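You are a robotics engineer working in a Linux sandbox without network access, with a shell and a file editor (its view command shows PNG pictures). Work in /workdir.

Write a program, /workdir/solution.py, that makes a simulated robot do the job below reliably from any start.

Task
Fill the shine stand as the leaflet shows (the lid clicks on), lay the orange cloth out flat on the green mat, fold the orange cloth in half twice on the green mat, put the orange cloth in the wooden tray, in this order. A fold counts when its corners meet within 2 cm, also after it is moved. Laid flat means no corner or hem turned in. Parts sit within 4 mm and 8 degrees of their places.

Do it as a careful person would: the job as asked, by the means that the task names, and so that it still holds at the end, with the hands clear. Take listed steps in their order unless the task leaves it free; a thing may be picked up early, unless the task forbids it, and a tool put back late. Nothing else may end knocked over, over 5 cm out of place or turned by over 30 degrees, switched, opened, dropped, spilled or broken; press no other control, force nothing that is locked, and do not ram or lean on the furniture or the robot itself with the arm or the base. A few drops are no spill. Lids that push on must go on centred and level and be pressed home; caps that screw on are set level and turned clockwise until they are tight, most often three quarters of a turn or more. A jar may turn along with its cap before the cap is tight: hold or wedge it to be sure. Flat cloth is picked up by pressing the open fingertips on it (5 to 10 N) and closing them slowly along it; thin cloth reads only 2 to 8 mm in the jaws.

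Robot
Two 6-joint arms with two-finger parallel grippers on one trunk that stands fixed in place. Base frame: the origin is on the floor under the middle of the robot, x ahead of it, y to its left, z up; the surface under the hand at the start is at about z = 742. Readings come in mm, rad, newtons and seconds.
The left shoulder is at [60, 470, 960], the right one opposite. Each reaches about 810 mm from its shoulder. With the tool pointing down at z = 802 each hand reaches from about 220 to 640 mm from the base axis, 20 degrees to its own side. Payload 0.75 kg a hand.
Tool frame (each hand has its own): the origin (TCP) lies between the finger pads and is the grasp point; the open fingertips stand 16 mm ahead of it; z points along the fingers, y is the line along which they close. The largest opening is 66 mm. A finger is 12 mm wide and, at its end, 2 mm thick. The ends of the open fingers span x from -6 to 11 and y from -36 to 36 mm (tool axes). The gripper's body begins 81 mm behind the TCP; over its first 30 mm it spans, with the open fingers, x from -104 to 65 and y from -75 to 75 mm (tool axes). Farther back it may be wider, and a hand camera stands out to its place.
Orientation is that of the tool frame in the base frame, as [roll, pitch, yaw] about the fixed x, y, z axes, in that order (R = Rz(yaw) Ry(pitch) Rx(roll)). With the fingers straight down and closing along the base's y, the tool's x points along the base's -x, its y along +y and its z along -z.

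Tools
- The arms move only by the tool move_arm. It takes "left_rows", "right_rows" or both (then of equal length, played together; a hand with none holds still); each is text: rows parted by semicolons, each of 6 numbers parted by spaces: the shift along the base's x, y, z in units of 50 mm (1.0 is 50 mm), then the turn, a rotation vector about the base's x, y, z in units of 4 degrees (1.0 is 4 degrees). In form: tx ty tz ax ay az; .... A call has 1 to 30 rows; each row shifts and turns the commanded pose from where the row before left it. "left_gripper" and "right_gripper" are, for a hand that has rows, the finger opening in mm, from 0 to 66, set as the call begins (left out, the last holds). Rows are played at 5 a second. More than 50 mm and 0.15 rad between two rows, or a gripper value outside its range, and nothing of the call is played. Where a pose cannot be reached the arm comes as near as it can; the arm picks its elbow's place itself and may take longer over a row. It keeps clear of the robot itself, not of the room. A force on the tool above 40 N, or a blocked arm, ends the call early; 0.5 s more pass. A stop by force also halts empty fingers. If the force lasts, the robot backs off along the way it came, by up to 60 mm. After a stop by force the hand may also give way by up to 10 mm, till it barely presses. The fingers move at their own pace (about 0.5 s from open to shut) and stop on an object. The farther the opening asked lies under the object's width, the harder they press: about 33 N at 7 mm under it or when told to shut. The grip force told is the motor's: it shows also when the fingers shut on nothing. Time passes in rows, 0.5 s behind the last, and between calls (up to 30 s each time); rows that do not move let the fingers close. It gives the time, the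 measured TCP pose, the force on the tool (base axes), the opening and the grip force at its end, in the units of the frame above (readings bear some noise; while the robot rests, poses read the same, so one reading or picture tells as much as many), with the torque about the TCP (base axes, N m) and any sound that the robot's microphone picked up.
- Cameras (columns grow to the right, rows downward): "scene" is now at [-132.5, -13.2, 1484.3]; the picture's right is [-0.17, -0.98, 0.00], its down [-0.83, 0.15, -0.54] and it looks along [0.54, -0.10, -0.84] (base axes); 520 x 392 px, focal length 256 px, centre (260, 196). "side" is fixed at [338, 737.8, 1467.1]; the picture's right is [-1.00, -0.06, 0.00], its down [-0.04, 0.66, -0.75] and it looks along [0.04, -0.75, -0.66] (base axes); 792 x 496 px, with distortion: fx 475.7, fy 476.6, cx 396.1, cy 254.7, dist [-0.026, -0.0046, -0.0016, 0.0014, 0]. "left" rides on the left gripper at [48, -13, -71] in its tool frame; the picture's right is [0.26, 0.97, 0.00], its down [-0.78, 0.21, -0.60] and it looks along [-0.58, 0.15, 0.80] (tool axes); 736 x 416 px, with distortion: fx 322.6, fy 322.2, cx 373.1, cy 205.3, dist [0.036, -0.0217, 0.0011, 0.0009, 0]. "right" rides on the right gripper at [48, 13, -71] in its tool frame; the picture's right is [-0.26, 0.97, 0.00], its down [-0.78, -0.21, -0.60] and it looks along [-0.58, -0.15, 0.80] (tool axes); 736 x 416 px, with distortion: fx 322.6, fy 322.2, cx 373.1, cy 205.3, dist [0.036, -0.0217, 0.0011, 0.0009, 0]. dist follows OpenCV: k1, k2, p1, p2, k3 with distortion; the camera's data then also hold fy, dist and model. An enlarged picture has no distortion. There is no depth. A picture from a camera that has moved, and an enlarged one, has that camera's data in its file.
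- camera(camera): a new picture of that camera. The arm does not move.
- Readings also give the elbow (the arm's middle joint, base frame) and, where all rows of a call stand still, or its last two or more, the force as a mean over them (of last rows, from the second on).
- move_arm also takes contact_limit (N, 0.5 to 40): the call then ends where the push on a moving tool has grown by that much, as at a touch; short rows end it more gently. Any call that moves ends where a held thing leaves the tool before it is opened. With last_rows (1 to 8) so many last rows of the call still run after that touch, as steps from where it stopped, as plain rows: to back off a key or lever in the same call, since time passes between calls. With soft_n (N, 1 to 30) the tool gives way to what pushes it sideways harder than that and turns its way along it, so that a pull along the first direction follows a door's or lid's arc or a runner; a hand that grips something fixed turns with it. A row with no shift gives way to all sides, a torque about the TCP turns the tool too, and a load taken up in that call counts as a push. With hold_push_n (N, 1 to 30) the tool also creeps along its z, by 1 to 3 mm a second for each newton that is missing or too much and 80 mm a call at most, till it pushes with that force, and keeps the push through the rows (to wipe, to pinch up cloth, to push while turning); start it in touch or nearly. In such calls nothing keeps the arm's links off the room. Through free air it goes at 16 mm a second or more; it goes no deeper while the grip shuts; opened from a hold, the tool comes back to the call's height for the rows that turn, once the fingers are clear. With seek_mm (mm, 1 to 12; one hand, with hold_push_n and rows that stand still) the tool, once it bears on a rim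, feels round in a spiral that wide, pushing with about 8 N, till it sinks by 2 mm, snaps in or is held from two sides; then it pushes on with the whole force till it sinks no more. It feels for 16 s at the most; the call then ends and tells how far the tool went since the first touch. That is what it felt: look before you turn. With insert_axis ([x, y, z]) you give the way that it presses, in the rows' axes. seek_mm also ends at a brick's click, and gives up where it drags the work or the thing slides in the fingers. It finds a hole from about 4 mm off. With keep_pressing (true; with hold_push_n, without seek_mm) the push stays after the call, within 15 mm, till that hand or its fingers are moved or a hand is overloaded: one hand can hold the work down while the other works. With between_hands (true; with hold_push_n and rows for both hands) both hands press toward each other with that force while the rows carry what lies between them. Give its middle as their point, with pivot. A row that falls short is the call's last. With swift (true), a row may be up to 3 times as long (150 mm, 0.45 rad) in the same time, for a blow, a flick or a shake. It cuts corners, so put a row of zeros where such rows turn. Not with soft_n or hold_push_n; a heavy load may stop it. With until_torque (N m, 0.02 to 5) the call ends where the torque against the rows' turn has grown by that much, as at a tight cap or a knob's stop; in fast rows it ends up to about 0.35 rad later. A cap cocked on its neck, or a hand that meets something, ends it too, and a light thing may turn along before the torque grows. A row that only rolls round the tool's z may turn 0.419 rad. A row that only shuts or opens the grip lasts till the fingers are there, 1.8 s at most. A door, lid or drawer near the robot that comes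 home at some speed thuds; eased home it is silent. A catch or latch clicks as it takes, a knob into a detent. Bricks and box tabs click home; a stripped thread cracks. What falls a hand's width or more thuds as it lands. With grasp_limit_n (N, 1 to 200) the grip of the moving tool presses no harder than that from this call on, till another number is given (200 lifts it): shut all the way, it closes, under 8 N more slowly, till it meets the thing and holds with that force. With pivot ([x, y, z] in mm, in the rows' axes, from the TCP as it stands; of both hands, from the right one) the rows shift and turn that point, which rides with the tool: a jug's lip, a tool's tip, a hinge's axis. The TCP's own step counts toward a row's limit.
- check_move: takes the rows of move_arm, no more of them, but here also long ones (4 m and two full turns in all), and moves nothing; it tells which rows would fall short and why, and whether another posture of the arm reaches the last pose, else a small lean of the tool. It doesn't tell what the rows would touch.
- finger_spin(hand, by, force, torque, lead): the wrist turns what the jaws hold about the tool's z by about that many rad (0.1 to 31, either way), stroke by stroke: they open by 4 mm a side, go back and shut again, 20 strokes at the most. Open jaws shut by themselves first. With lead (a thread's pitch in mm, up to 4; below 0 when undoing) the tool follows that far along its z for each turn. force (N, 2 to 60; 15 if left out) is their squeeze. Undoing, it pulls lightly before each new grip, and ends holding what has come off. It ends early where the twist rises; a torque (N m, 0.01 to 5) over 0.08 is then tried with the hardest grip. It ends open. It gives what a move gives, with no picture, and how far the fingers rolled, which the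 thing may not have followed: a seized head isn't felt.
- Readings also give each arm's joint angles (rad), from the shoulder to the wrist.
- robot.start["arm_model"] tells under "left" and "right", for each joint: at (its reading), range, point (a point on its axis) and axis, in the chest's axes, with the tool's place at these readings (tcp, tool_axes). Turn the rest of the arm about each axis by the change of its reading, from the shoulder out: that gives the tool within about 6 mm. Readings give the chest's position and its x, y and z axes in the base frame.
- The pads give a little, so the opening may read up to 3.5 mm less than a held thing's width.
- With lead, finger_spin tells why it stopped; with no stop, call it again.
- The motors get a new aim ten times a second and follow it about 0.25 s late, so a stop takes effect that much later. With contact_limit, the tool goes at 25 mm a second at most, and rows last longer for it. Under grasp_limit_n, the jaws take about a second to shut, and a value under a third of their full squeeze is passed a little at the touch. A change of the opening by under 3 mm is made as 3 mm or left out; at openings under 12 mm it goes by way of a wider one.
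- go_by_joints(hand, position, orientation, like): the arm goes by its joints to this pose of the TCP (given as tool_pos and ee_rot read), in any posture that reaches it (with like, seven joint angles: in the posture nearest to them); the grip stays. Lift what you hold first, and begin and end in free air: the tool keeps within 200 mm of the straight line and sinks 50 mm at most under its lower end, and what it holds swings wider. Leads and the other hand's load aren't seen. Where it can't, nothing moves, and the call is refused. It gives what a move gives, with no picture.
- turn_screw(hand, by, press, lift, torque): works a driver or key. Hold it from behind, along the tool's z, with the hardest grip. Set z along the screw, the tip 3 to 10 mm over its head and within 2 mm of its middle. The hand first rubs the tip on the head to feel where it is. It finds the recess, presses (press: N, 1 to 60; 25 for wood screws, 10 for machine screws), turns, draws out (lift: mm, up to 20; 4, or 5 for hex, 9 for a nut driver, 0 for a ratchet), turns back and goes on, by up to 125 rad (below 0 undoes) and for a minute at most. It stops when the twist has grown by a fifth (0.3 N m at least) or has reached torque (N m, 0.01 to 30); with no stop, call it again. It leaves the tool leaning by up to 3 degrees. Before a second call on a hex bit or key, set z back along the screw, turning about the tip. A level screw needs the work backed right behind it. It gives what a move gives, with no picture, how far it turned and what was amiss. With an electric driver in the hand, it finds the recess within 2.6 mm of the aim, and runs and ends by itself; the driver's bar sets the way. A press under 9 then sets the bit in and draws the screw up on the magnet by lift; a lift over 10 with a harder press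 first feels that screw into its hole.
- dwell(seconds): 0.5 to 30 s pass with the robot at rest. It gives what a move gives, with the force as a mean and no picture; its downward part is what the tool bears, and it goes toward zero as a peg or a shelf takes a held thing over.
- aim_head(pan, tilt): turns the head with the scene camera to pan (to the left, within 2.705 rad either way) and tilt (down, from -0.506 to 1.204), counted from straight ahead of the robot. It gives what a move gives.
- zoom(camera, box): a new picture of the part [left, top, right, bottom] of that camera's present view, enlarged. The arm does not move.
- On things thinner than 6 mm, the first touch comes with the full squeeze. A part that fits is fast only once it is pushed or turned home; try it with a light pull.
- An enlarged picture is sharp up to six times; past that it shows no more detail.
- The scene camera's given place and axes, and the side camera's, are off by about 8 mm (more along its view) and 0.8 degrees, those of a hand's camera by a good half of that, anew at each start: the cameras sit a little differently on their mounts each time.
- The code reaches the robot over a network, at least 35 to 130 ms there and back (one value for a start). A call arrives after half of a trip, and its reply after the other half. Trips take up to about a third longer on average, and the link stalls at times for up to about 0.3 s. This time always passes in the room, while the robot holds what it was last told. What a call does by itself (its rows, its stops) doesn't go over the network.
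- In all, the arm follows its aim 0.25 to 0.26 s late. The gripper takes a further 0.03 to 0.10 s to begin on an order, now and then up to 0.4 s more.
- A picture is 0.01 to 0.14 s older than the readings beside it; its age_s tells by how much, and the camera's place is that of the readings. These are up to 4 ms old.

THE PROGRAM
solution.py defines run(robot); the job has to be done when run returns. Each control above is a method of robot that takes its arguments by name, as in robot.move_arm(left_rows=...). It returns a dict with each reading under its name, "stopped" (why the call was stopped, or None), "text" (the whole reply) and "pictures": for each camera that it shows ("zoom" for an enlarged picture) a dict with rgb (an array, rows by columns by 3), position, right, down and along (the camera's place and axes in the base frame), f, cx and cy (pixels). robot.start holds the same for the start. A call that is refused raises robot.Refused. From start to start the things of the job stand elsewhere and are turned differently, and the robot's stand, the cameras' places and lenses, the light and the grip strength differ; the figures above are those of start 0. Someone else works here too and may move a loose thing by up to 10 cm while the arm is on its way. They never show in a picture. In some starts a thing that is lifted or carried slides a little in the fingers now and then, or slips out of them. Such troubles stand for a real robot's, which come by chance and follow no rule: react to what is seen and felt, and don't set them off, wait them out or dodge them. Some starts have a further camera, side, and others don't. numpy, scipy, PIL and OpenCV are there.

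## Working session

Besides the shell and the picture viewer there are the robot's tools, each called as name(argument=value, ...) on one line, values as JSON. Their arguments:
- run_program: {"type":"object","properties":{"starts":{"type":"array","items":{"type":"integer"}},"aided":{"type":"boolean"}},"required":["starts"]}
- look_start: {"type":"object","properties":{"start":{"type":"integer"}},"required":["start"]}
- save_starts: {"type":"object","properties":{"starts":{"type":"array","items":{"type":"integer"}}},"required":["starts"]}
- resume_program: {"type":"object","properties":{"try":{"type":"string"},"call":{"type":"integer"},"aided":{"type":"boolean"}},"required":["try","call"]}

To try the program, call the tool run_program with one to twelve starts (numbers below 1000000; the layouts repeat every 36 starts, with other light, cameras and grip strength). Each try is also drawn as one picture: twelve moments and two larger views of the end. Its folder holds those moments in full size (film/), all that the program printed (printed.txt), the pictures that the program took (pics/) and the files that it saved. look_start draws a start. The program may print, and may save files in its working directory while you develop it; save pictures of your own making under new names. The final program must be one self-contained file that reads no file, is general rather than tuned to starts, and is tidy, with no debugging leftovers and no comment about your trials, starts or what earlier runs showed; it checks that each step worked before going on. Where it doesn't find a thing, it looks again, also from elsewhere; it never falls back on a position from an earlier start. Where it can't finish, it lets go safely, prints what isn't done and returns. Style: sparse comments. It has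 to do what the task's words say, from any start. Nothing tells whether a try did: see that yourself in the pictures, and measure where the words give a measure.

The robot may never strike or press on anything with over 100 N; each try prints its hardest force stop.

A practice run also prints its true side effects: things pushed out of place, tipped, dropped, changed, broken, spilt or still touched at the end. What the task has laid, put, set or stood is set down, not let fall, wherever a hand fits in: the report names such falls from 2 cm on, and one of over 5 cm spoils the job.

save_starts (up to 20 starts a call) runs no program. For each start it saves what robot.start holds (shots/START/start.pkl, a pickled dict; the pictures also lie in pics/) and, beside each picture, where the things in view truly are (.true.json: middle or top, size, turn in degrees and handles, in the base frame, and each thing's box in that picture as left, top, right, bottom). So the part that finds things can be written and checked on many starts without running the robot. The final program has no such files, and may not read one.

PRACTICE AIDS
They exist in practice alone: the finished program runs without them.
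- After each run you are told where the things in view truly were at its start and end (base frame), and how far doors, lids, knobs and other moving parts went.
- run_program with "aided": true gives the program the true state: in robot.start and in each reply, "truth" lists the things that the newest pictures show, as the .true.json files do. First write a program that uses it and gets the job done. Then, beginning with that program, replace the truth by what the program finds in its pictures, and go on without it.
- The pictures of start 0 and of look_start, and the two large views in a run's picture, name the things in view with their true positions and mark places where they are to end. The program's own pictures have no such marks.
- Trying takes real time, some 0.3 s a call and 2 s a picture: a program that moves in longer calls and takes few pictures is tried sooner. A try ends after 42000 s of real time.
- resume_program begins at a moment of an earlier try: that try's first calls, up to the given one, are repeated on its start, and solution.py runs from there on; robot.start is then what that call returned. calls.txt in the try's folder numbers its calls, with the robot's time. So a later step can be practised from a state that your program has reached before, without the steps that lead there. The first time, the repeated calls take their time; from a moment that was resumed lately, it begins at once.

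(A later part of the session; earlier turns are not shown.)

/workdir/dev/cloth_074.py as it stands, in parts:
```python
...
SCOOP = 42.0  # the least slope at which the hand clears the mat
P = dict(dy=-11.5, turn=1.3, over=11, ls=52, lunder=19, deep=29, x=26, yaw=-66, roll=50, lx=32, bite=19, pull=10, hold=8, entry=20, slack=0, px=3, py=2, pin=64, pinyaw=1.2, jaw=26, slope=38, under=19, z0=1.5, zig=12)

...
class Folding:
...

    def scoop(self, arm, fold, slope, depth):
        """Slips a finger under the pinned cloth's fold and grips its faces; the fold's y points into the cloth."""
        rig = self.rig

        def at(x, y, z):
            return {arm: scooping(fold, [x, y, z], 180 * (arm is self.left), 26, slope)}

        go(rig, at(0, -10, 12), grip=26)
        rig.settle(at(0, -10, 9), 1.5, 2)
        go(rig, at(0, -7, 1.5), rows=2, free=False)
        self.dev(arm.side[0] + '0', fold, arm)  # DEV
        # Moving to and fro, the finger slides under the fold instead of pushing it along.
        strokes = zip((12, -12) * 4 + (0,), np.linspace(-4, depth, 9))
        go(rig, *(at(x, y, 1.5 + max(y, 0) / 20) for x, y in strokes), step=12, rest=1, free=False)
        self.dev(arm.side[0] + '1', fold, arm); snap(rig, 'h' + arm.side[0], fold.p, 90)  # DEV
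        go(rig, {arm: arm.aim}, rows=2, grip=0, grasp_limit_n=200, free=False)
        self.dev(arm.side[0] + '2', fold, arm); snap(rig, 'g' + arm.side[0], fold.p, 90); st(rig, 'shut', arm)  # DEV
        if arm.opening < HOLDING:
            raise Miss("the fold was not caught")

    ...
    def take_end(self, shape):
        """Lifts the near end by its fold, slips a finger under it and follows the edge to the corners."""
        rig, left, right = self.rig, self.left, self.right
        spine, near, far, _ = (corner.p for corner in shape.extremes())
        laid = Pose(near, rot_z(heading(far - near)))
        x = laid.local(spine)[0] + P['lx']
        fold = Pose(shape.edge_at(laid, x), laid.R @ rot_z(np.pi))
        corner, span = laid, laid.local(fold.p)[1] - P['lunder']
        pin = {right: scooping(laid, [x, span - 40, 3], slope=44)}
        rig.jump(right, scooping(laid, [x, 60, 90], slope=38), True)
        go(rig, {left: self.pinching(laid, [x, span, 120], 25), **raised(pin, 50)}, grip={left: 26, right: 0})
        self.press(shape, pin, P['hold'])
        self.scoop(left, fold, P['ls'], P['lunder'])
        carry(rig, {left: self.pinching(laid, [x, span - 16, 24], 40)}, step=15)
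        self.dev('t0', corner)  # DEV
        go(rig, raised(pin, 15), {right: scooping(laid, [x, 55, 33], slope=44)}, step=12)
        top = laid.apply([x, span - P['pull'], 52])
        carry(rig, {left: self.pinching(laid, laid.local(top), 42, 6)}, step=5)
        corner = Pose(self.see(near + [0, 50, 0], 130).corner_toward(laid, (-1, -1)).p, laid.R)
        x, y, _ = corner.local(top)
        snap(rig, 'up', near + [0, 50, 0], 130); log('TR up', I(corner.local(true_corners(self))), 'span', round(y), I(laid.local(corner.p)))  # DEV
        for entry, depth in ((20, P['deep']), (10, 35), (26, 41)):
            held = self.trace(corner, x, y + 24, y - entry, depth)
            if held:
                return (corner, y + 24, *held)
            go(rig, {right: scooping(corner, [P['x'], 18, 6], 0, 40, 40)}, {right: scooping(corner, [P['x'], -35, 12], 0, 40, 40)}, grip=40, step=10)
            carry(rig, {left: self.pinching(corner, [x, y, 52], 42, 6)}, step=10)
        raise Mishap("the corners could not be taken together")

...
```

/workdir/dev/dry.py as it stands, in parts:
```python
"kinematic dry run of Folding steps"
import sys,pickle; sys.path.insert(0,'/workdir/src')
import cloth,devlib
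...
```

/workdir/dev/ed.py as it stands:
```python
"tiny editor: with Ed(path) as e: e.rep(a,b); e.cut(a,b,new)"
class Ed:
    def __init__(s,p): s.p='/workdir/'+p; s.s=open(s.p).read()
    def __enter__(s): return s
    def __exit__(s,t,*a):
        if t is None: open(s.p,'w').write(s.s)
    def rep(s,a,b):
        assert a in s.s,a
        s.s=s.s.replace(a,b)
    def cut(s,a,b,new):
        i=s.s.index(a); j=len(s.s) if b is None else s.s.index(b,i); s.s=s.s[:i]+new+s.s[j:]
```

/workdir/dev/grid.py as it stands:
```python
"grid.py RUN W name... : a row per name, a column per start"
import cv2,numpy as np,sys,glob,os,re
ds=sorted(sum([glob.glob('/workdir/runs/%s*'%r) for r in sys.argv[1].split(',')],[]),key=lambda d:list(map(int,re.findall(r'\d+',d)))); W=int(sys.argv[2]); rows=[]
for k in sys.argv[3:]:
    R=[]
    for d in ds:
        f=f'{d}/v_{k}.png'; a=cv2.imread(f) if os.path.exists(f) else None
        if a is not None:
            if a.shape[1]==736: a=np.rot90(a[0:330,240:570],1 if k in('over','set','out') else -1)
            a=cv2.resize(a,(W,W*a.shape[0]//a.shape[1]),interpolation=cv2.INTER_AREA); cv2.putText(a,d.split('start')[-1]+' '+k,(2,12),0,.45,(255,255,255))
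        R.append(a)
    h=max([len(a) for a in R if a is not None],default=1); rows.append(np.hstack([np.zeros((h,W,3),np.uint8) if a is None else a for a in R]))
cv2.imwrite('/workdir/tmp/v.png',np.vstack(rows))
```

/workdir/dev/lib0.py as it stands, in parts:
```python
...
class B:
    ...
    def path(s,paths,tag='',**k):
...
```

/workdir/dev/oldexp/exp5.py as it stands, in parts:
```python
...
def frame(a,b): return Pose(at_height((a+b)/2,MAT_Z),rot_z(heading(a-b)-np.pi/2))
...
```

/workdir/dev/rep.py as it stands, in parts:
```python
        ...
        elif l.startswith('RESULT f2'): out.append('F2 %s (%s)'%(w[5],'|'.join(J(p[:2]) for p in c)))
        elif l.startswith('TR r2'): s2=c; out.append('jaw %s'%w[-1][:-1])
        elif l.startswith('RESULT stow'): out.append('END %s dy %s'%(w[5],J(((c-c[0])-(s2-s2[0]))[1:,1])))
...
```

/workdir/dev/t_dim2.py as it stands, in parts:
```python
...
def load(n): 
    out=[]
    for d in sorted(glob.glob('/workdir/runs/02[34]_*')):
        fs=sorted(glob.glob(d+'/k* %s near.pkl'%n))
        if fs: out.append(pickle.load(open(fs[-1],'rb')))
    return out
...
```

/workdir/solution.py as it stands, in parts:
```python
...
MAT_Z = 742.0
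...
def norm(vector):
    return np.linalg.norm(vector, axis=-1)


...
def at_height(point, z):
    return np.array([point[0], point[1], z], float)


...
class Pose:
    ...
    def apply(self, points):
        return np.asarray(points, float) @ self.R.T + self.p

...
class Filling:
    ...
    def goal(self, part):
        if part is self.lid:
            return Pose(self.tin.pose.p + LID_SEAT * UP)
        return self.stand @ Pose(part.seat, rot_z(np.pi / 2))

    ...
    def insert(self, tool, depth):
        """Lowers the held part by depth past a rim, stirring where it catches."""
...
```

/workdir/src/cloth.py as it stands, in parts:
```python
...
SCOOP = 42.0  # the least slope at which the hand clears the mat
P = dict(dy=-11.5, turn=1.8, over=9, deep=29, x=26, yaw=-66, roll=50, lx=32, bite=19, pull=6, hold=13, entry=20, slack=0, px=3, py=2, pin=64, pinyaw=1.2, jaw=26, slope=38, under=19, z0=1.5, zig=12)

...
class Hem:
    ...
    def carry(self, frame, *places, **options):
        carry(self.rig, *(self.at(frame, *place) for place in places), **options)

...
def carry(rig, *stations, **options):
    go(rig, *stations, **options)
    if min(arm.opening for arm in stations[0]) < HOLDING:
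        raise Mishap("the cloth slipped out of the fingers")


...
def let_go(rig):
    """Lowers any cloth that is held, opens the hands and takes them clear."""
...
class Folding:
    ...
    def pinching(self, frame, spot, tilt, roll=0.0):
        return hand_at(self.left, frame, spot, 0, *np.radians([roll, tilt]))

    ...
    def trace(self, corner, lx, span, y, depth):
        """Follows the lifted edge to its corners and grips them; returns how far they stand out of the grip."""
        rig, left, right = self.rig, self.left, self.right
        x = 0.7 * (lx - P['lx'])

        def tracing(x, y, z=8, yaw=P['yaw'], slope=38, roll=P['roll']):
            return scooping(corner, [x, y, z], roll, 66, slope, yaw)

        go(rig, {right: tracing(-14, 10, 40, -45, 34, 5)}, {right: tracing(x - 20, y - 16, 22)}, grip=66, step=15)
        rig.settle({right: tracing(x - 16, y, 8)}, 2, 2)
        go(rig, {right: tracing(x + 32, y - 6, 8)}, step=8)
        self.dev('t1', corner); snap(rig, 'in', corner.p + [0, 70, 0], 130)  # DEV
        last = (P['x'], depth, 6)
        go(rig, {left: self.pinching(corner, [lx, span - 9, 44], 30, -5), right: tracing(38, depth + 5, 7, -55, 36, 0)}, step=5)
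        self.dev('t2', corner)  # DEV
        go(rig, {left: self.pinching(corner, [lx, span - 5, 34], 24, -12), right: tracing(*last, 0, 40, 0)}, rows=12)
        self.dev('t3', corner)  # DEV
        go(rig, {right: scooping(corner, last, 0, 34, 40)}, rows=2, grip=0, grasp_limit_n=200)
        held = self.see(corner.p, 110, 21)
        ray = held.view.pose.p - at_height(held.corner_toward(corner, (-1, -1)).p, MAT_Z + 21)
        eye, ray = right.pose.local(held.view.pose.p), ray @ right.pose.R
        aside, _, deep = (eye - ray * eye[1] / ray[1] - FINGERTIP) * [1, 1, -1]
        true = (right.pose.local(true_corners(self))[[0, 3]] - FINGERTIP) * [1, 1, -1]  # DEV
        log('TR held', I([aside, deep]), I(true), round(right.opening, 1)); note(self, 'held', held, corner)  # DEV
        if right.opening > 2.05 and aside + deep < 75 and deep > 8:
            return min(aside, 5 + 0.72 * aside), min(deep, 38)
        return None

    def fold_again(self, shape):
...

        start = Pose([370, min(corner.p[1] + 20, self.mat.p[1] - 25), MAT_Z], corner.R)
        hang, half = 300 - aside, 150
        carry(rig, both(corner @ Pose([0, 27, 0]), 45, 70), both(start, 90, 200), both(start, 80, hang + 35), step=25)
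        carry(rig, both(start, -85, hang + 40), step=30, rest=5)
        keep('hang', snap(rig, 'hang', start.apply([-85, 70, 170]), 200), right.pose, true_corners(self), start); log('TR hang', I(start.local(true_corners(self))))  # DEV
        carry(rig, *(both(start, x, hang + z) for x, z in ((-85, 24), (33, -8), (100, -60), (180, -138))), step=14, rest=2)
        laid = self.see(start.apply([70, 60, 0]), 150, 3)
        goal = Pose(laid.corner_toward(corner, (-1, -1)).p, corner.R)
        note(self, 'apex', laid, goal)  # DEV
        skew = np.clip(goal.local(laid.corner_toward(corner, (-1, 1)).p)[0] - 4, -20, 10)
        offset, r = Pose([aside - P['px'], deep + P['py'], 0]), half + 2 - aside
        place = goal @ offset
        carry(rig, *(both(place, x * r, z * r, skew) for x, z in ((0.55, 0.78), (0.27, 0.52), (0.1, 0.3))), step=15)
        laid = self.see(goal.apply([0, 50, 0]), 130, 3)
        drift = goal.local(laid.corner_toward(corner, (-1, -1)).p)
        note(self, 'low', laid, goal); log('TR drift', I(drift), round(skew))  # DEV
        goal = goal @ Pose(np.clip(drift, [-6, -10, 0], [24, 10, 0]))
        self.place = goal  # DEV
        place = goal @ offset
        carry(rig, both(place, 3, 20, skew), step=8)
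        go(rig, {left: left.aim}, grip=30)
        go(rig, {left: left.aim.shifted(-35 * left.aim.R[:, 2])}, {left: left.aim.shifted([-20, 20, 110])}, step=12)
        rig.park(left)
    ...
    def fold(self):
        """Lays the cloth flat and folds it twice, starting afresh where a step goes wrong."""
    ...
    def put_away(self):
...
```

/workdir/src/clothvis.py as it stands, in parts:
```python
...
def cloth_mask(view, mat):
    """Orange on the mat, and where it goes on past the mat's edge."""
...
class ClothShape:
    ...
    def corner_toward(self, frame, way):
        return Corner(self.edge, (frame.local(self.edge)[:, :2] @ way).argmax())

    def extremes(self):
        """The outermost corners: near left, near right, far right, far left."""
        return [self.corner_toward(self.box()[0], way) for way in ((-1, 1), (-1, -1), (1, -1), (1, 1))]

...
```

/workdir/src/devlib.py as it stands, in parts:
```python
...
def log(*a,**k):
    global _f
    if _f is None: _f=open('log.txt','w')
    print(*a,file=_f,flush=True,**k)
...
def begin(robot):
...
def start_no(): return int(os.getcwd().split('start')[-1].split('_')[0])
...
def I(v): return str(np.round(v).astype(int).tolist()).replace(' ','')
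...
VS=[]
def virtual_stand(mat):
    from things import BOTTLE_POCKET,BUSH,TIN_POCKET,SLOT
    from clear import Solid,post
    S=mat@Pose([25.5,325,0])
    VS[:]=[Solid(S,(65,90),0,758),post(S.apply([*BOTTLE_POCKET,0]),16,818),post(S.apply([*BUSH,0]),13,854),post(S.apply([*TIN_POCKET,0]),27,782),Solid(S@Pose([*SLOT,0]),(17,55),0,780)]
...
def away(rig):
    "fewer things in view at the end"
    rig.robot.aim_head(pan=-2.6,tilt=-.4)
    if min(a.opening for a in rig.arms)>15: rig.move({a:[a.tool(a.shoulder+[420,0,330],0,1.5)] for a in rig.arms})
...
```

View /workdir/tmp/v.png

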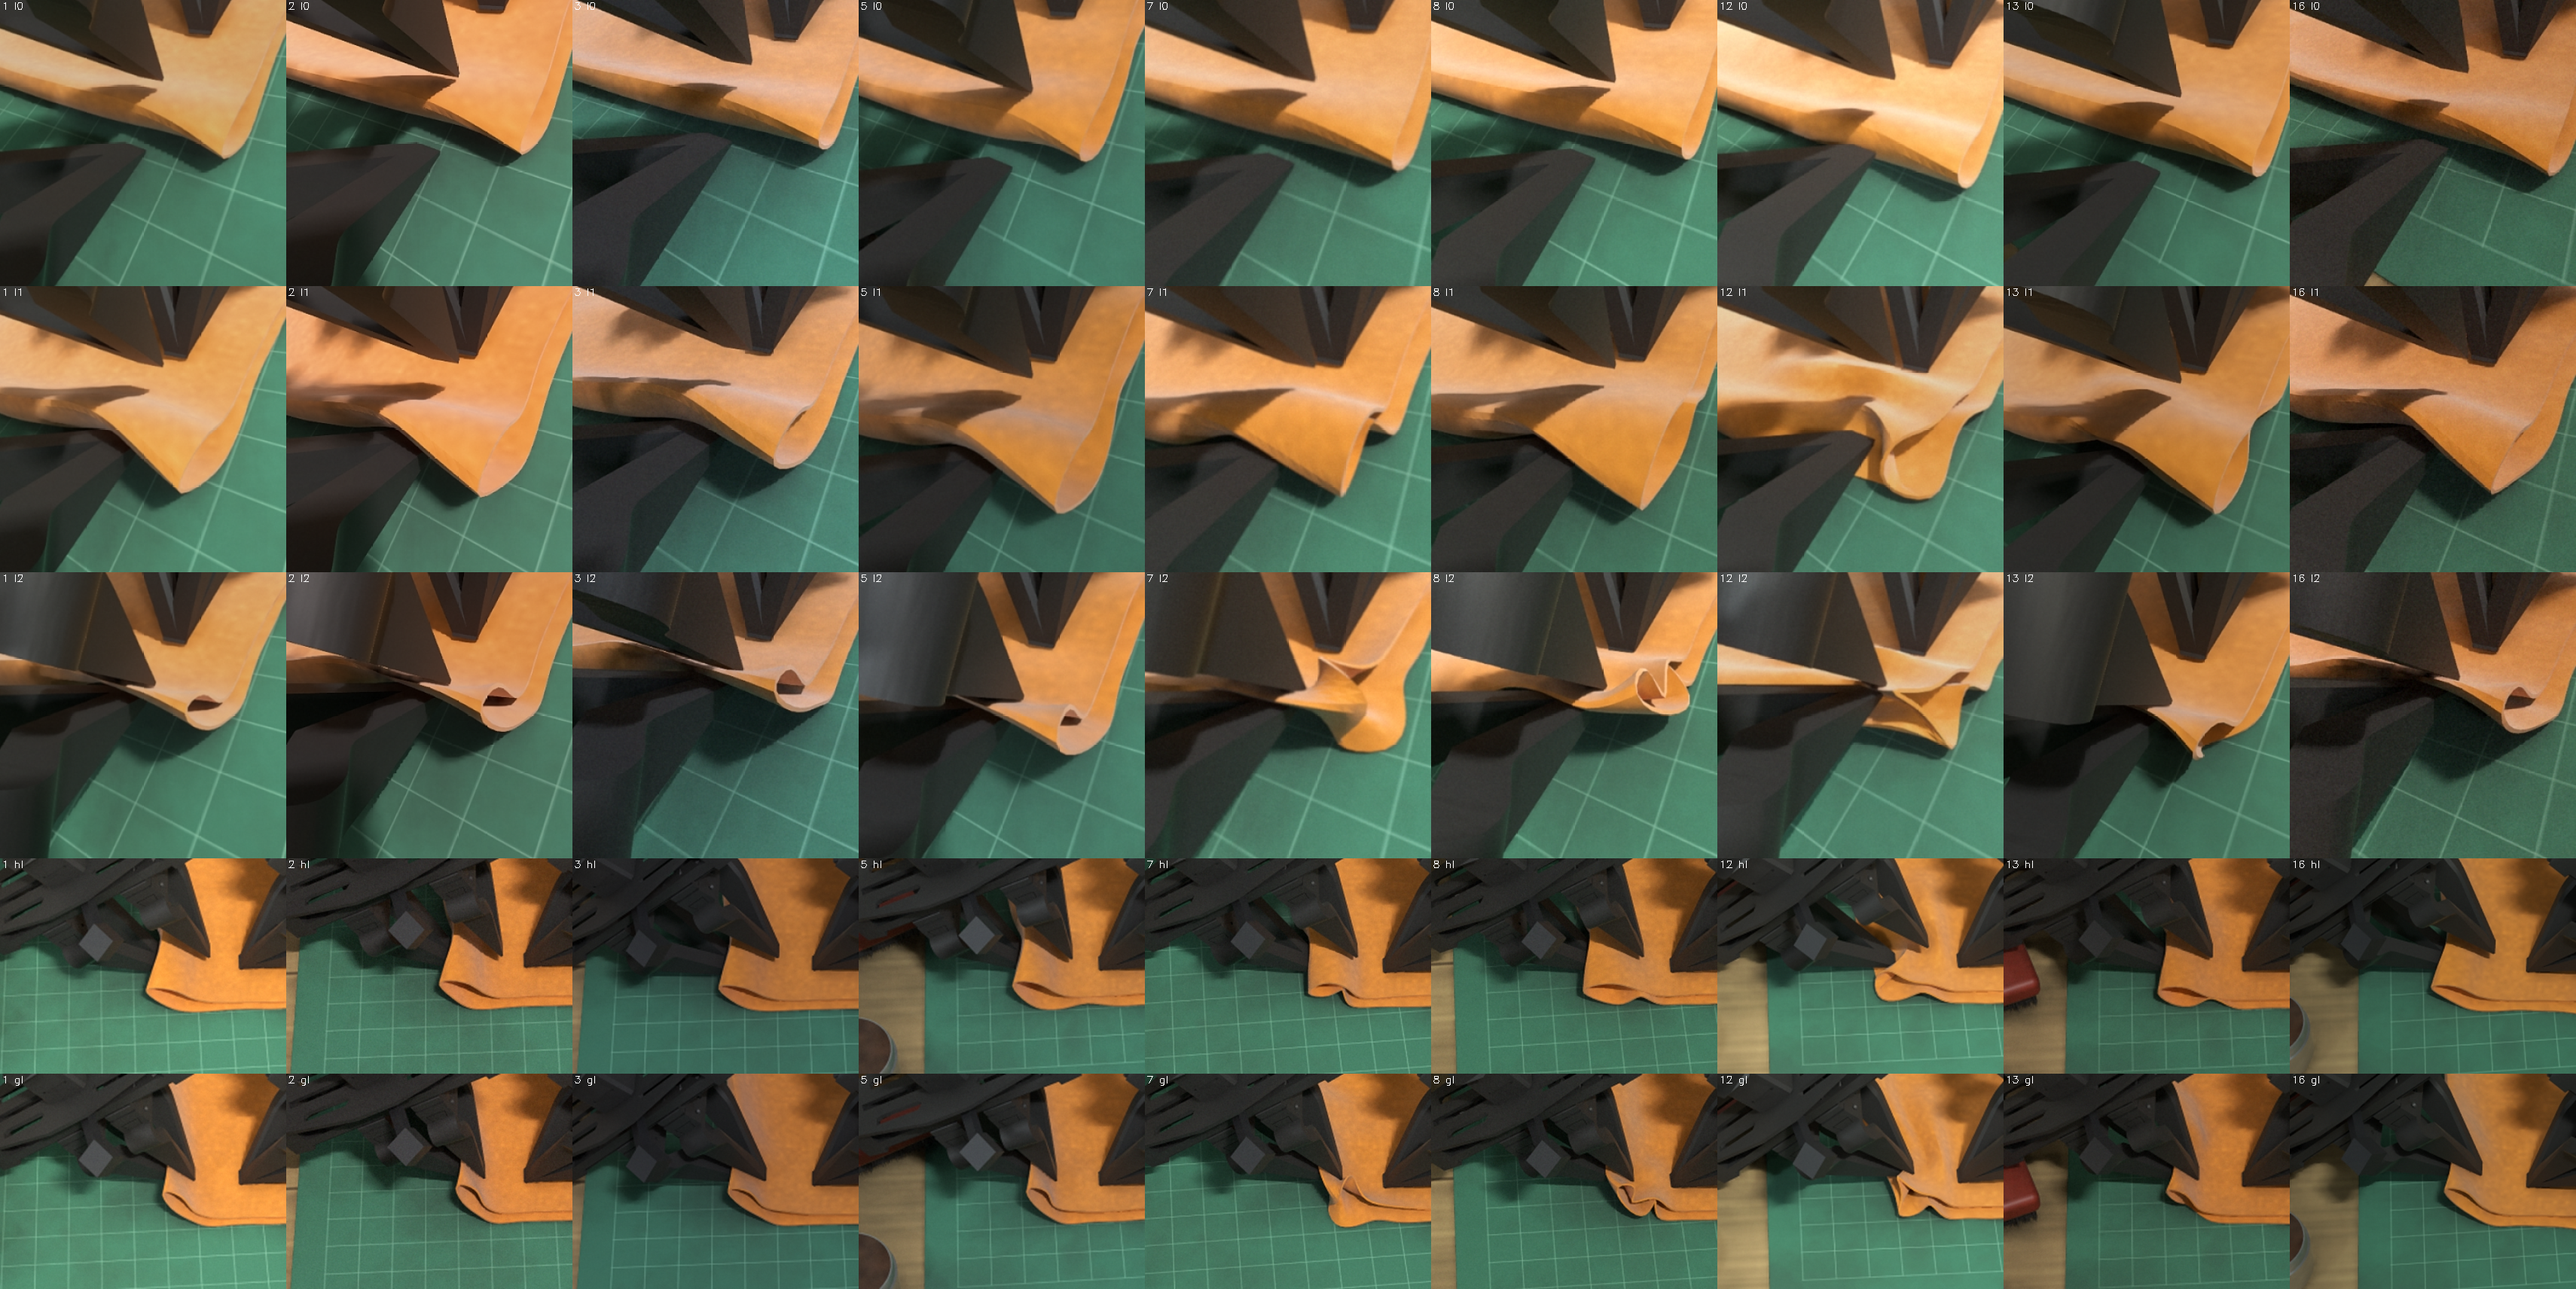

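```bash
cd /workdir && python3 dev/rep.py 073 | cut -c1-260; for s in 1 2 3 5 13; do echo "== $s"; grep -E "^TR (up|t1|t2|t3|held|hang)|^NOTE (apex|low)" runs/074_start$s/log.txt | cut -c1-150 ; done; python3 dev/grid.py 074 280 up in held hang apex low fold2
```

```text
== 1
TR up [[1,2,1],[295,-8,1],[308,-11,1],[8,-1,1]] span 131 [-9,8,0]
TR t1 [[1,4,1],[295,-8,1],[308,-11,1],[7,1,1]] tip [70,88,26] lag [-1,1,1] F [-3,-4,2] [2.2, 65.9]
TR t2 [[7,15,33],[290,-5,1],[301,-9,1],[9,17,33]] tip [54,46,35] lag [0,1,2] F [3,3,-4] [2.2, 65.9]
TR t3 [[-3,23,14],[289,-4,1],[300,-10,1],[3,23,16]] tip [25,51,32] lag [0,0,1] F [-4,-2,2] [2.2, 65.9]
TR held [25,16] [[23,-3,14],[15,1,20]] 2.2
TR hang [[-112,-11,321],[-83,8,53],[-75,2,47],[-102,-17,324]]
NOTE apex FL,FR,NR,NL [[94,-20,143],[0,0,4],[9,-12,15],[105,-26,147]] seen 
NOTE low FL,FR,NR,NL [[8,12,49],[13,-1,4],[24,-11,15],[17,9,55]] seen 
== 2
TR up [[1,0,1],[297,-8,1],[308,-12,1],[9,-3,1]] span 128 [-9,9,0]
TR t1 [[1,1,1],[297,-8,1],[308,-12,1],[9,-2,2]] tip [66,86,24] lag [-2,2,-1] F [-3,-4,2] [2.2, 66.0]
TR t2 [[6,10,33],[291,-5,1],[302,-10,1],[11,13,33]] tip [54,45,35] lag [0,0,1] F [2,4,-5] [2.2, 66.0]
TR t3 [[-3,18,14],[290,-4,1],[301,-9,1],[5,19,16]] tip [27,49,32] lag [1,-1,1] F [-4,-2,2] [2.2, 66.0]
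TR held [26,24] [[21,-5,17],[11,-1,20]] 2.5
TR hang [[-110,-17,319],[-82,-3,52],[-83,-5,44],[-99,-21,322]]
NOTE apex FL,FR,NR,NL [[96,-1,142],[-7,9,4],[0,0,6],[107,-5,145]] seen 
NOTE low FL,FR,NR,NL [[12,16,47],[1,10,4],[8,1,7],[22,15,51]] seen 
== 3
TR up [[1,0,1],[296,-2,1],[309,-4,1],[10,-3,1]] span 130 [-9,3,0]
TR t1 [[0,1,1],[295,-2,1],[308,-4,1],[9,-1,2]] tip [67,85,25] lag [1,-1,0] F [-3,-4,2] [2.1, 65.7]
TR t2 [[6,14,35],[289,1,1],[302,-2,1],[10,17,35]] tip [55,45,36] lag [1,0,2] F [2,3,-4] [2.1, 65.7]
TR t3 [[-5,22,12],[288,1,1],[301,-2,1],[3,21,14]] tip [26,51,32] lag [0,1,1] F [-4,-2,3] [2.1, 65.7]
TR held [30,11] [[28,-3,12],[17,0,18]] 2.7
TR hang [[-120,-8,317],[-87,2,57],[-83,1,50],[-108,-13,323]]
NOTE apex FL,FR,NR,NL [[91,-14,141],[-1,-2,5],[11,-10,8],[103,-19,147]] seen 
NOTE low FL,FR,NR,NL [[5,8,50],[8,-3,5],[21,-9,8],[16,6,57]] seen 
== 5
TR up [[1,-1,1],[298,-3,2],[309,-12,1],[10,-3,2]] span 124 [-9,10,0]
TR t1 [[0,1,1],[298,-3,2],[309,-12,1],[9,-1,2]] tip [67,81,26] lag [-1,1,1] F [-4,-4,2] [2.0, 66.0]
TR t2 [[11,5,34],[294,-2,2],[305,-11,1],[17,7,33]] tip [53,46,35] lag [-1,1,2] F [2,4,-4] [2.0, 66.0]
TR t3 [[11,17,31],[292,-1,2],[303,-10,1],[13,20,30]] tip [26,50,32] lag [0,0,1] F [-4,-2,3] [2.0, 66.0]
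TR held [9,18] [[7,-2,19],[0,0,21]] 2.6
TR hang [[-95,-18,333],[-86,-4,53],[-85,-8,47],[-85,-21,332]]
NOTE apex FL,FR,NR,NL [[116,-17,156],[1,-6,2],[13,-17,7],[126,-20,156]] seen 
NOTE low FL,FR,NR,NL [[11,6,55],[10,-7,2],[22,-16,6],[22,4,56]] seen 
== 13
TR up [[1,1,1],[297,2,1],[308,-5,1],[9,-4,1]] span 131 [-10,6,0]
TR t1 [[1,2,1],[297,2,1],[308,-5,1],[9,-2,1]] tip [67,87,24] lag [0,-1,0] F [-2,-3,3] [2.3, 65.7]
TR t2 [[6,17,32],[292,2,1],[302,-4,1],[13,17,32]] tip [54,45,35] lag [0,0,1] F [2,3,-5] [2.3, 65.7]
TR t3 [[-3,22,11],[292,2,1],[302,-4,1],[7,20,15]] tip [26,48,31] lag [0,-2,0] F [-3,-1,2] [2.3, 65.7]
TR held [25,12] [[22,-5,12],[10,1,19]] 2.3
TR hang [[-112,-10,321],[-87,3,55],[-79,2,47],[-98,-16,324]]
NOTE apex FL,FR,NR,NL [[103,-9,142],[-1,0,6],[9,-7,7],[117,-16,145]] seen 
NOTE low FL,FR,NR,NL [[9,8,48],[3,0,5],[12,-8,7],[21,5,54]] seen Traceback (most recent call last):
  File "/workdir/dev/rep.py", line 16, in <module>
    elif l.startswith('RESULT stow'): out.append('END %s dy %s'%(w[5],J(((c-c[0])-(s2-s2[0]))[1:,1])))
                                                                                   ^^
NameError: name 's2' is not defined
```

View /workdir/tmp/v.png

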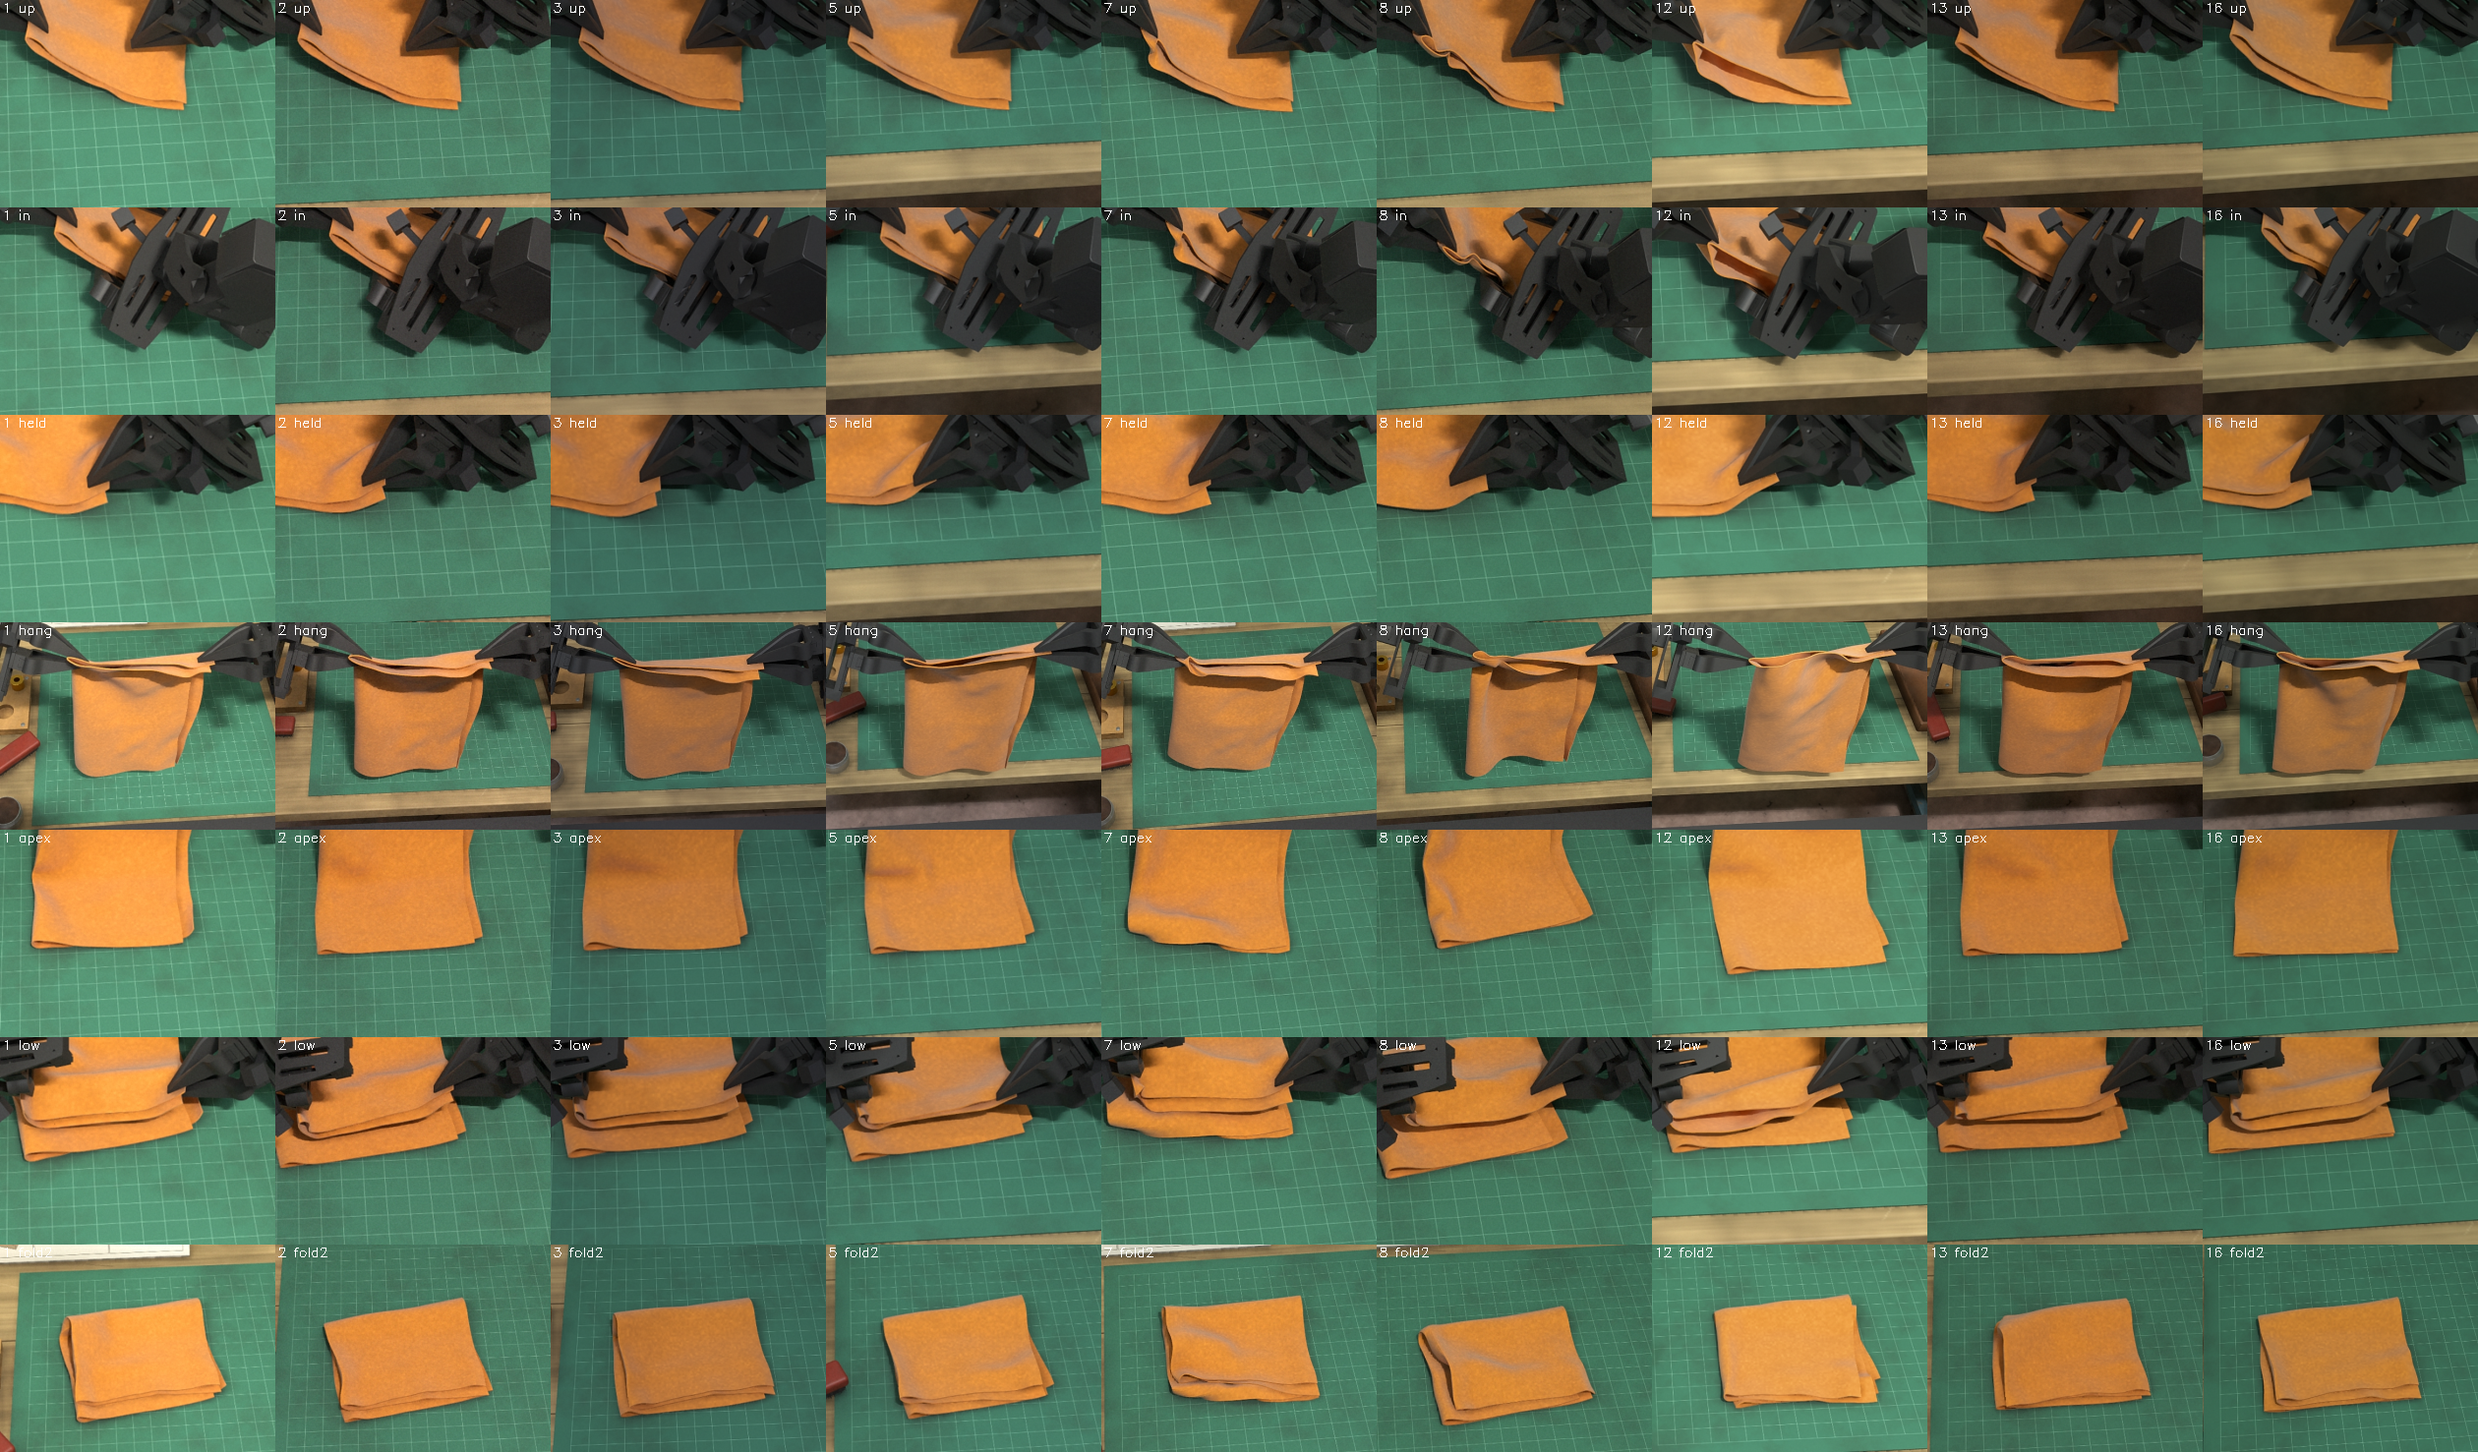

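```bash
cd /workdir && sed -i "s/l.startswith('TR r2')/l.startswith(('TR r2','TR s2'))/" dev/rep.py && python3 dev/rep.py 073 | sed -E 's/z[0-9]+ e[0-9]+  [0-9.]+  //g' | cut -c1-330; for s in 1 2 3 13; do echo "== $s"; grep -E "^TR (t3|held)|^NOTE (apex|low)" runs/073_start$s/log.txt | cut -c1-120 ; done
```

```text
0:  F1 14 (-6,-9,0|-5,-13,0)  turn 9,-6  up 6,-2 S146[-4,-7,0]  held [21,18] 8,5 2.3  drift [14,-3,0] 5  F2 13 (-4,-3|-2,2|6,-2|7,4)  jaw 3.1  END 13 dy 5,6,1  !DONE
1:  F1 13 (-3,-9,0|-4,-11,-1)  turn 10,-2  up 8,10 S144[-5,-1,0]  held [25,19] 7,18 2.5  drift [12,-1,0] -13  F2 18 (-2,-4|-1,2|7,0|6,11)  jaw 2.9  END 17 dy 3,5,0  !DONE
3:  F1 12 (-3,-9,0|-2,-11,0)  turn 10,-2  up 6,8 S144[-4,-1,0]  held [24,24] 6,14 2.4  drift [12,-2,0] -13  F2 17 (-3,-1|-1,1|10,-2|5,13)  jaw 7.2  END 16 dy 1,7,-1  !DONE
7:  F1 14 (0,-11,1|4,-12,1)  turn 11,-1  up 9,13 S140[-8,5,0]  held [25,20] 7,20 2.3  drift [8,0,0] -16  F2 20 (-3,-4|-4,2|3,1|3,15)  jaw 3.2  END 19 dy 8,12,-2  !DONE
8:  F1 12 (-2,-7,0|-5,-10,0)  turn 6,-3  up 5,-1 S135[-14,6,0]  held [19,15] 8,5 2.4  drift [8,-1,0] -4  F2 16 (-3,-9|0,-1|12,-5|3,2)  jaw 3.1  END 19 dy -3,0,-2  !DONE
11:  F1 14 (-5,-10,0|0,-14,0)  !SAY turn forced  turn_over 72,-28  F1 18 (5,16,-4|-8,8,-1)  turn -15,7  up -9,8 S135[-7,0,0]  held [25,27] -14,11 2.4  drift [5,0,0] 6  F2 16 (8,-8|-1,5|-4,-1|-5,1)  jaw 7.7  END 20 dy 4,1,1  !DONE
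12:  F1 13 (-4,-9,0|-5,-11,0)  turn 10,-7  up 10,-11 S135[-3,1,0]  held [39,6] 11,-9 2.4  held [43,17] 11,-7 2.4  drift [14,-3,0] -15  F2 16 (1,-9|-2,-4|9,-15|10,-9)  jaw 3.0  END 67 dy 18,64,3  !DONE
13:  F1 12 (-5,-7,0|-6,-9,-1)  turn 8,-3  up 7,0 S132[-7,9,0]  held [15,16] 4,8 2.3  drift [9,-2,0] 3  F2 13 (0,-4|0,-1|12,-5|5,6)  jaw 3.0  END 14 dy 5,6,-2  !DONE
16:  F1 12 (-3,-8,-1|-4,-11,-1)  turn 7,-3  up 6,9 S141[-6,4,0]  held [23,18] 7,23 1.8  held [22,26] 6,30 2.1  drift [15,-2,0] 2  F2 25 (-4,0|-1,0|7,0|2,24)  jaw 3.4  END 18 dy 2,3,-1  !DONE
17:  F1 12 (-5,-6,0|-3,-11,0)  turn 7,-3  !SAY fold_again forced  turn_over 103,-16  F1 18 (13,12,0|-2,6,0)  turn -12,15  up -6,12 S149[5,-13,0]  held [33,18] -4,10 2.6  drift [15,-1,0] 6  F2 23 (0,-6|16,-10|-3,-6|-4,2)  jaw 2.9  END 16 dy 7,4,0  !DONE
== 1
TR t3 [[-3,19,13],[290,7,1],[299,3,1],[4,40,9]] tip [27,52,32] lag [1,1,0] F [-4,-3,2] [2.2, 65.9]
TR held [25,19] [[23,-4,18],[16,-1,0]] 2.5
NOTE apex FL,FR,NR,NL [[99,-14,143],[0,1,3],[9,-1,2],[106,4,143]] seen 
NOTE low FL,FR,NR,NL [[9,7,51],[12,1,3],[20,-1,2],[15,24,43]] seen 
== 2
== 3
TR t3 [[-2,16,13],[291,8,1],[299,7,2],[3,35,9]] tip [27,51,32] lag [1,1,1] F [-4,-3,2] [2.4, 65.7]
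TR held [24,24] [[23,-4,18],[17,2,4]] 2.4
NOTE apex FL,FR,NR,NL [[93,-8,142],[0,-1,4],[11,-5,3],[101,6,150]] seen 
NOTE low FL,FR,NR,NL [[9,11,47],[11,-1,4],[22,-4,4],[14,29,50]] seen 
== 13
TR t3 [[1,19,16],[293,3,1],[300,0,1],[6,30,14]] tip [25,50,31] lag [-1,0,-1] F [-3,-1,2] [2.3, 66.1]
TR held [15,16] [[13,-2,16],[9,0,8]] 2.3
NOTE apex FL,FR,NR,NL [[112,-23,152],[0,-1,1],[12,-6,2],[117,-17,150]] seen 
NOTE low FL,FR,NR,NL [[12,7,52],[9,-3,1],[21,-7,2],[18,14,49]] seen grep: runs/073_start2/log.txt: No such file or directory
```

```bash
cd /workdir && cp dev/cloth_074.py src/cloth.py && PYTHONPATH=dev python3 - <<'E'
from ed import Ed
with Ed('src/cloth.py') as e:
    e.rep("over=11, ls=52, lunder=19,","over=8, ls=56, lunder=21, back=9, ease=8,")
    e.rep("def scoop(self, arm, fold, slope, depth):","def scoop(self, arm, fold, slope, depth, back=0):")
    e.rep("strokes = zip((12, -12) * 4 + (0,), np.linspace(-4, depth, 9))","strokes = [*zip((12, -12) * 4 + (0,), np.linspace(-4, depth, 9)), (0, depth), (0, depth - back)]")
    e.rep("corner, span = laid, laid.local(fold.p)[1] - P['lunder']","corner, span = laid, laid.local(fold.p)[1] - 19")
    e.rep("self.scoop(left, fold, P['ls'], P['lunder'])\n        carry(rig, {left: self.pinching(laid, [x, span - 16, 24], 40)}, step=15)",
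          "self.scoop(left, fold, P['ls'], P['lunder'], P['back'])\n        span += 19 - P['lunder'] + P['back']\n        carry(rig, {left: self.pinching(laid, [x, span - 16, 24], 40)}, step=15)")
    e.rep("pull=10","pull=12")
    e.rep("[lx, span - 9, 44]","[lx, span - 9 - P['ease'], 44]")
    e.rep("[lx, span - 5, 34]","[lx, span - 5 - P['ease'], 34]")
    e.rep("goal = Pose(laid.corner_toward(corner, (-1, -1)).p, corner.R)","goal = Pose(laid.stacked_corner(corner), corner.R)")
    e.rep("drift = goal.local(laid.corner_toward(corner, (-1, -1)).p)","drift = goal.local(laid.stacked_corner(corner))")
    e.rep("Pose([aside - P['px'], deep + P['py'], 0])","Pose([aside - P['px'], 0.3 * deep + P['py'], 0])")
    e.rep("px=3, py=2,","px=4, py=19,")
with Ed('src/clothvis.py') as e:
    e.rep("    def extremes(self):",'''    def stacked_corner(self, frame):
        """The near right corner of two layers: the nearer one's x, and the y midway between them."""
        local = frame.local(self.edge)[:, :2]
        local = local[norm(local - local[local.sum(1).argmin()]) < 24]
        near, outer = (local[(local @ way).argmin()] for way in ((2, 1), (1, 2)))
        return at_height(frame.apply([near[0], (near[1] + outer[1]) / 2, 0]), MAT_Z)

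    def extremes(self):''')
E
cat > dev/full_cloth.py <<'E'
import sys; sys.path.insert(0,'/workdir/src')
from cloth import *
V={0:dict(ls=50),1:dict(ls=50),3:dict(ls=50),11:dict(ls=50),14:dict(ls=50),17:dict(ls=50),12:dict(ls=60),16:dict(ls=60)}
def run(robot):
    P.update(V.get(start_no(),{}))
    try:
        rig,mat=begin(robot); virtual_stand(mat); f=Folding(rig,mat,VS); f.fold(); f.put_away(); log('DONE')
    except Trouble as e: log('TROUBLE',e); let_go(rig)
    away(rig)
E
cp dev/full_cloth.py solution.py; cd tmp && python3 - <<'E'
import sys,glob,pickle; sys.path.insert(0,'/workdir/src')
from cloth import *
for f in sorted(glob.glob('/workdir/runs/07[34]*/k* low.pkl')+glob.glob('/workdir/runs/074*/k* apex.pkl')):
    view,mat,F,c=pickle.load(open(f,'rb')); s=ClothShape(view,cloth_mask(view,mat),MAT_Z+3)
    p=s.stacked_corner(F); print(f[14:],I(Pose(p,F.R).local(c)[1:3,:2]))
E
```

```text
073_start0/k13 low.pkl [[-1,-1],[8,-4]]
073_start1/k13 low.pkl [[0,-1],[8,-3]]
073_start11/k18 low.pkl [[0,6],[-3,-1]]
073_start12/k17 low.pkl [[1,4],[12,-6]]
073_start13/k13 low.pkl [[1,-2],[13,-6]]
073_start16/k17 low.pkl [[1,-2],[8,-1]]
073_start17/k19 low.pkl [[18,-8],[0,-4]]
073_start3/k13 low.pkl [[-1,-2],[10,-4]]
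073_start7/k13 low.pkl [[-1,-1],[6,-1]]
073_start8/k13 low.pkl [[0,-1],[12,-5]]
074_start1/k15 apex.pkl [[-1,6],[8,-6]]
074_start1/k16 low.pkl [[-1,5],[11,-5]]
074_start12/k19 apex.pkl [[0,-2],[21,-9]]
074_start12/k20 low.pkl [[0,-1],[21,-8]]
074_start13/k15 apex.pkl [[-2,3],[8,-4]]
074_start13/k16 low.pkl [[-1,3],[8,-5]]
074_start16/k15 apex.pkl [[3,-3],[0,-1]]
074_start16/k16 low.pkl [[3,-2],[1,-2]]
074_start2/k15 apex.pkl [[-2,3],[6,-6]]
074_start2/k16 low.pkl [[0,3],[7,-6]]
074_start3/k15 apex.pkl [[-1,2],[10,-5]]
074_start3/k16 low.pkl [[-1,-2],[11,-8]]
074_start5/k15 apex.pkl [[0,5],[12,-6]]
074_start5/k16 low.pkl [[1,3],[13,-5]]
074_start7/k15 apex.pkl [[4,3],[0,-1]]
074_start7/k16 low.pkl [[6,2],[1,-1]]
074_start8/k23 apex.pkl [[3,8],[3,-5]]
074_start8/k24 low.pkl [[4,6],[4,-6]]
```

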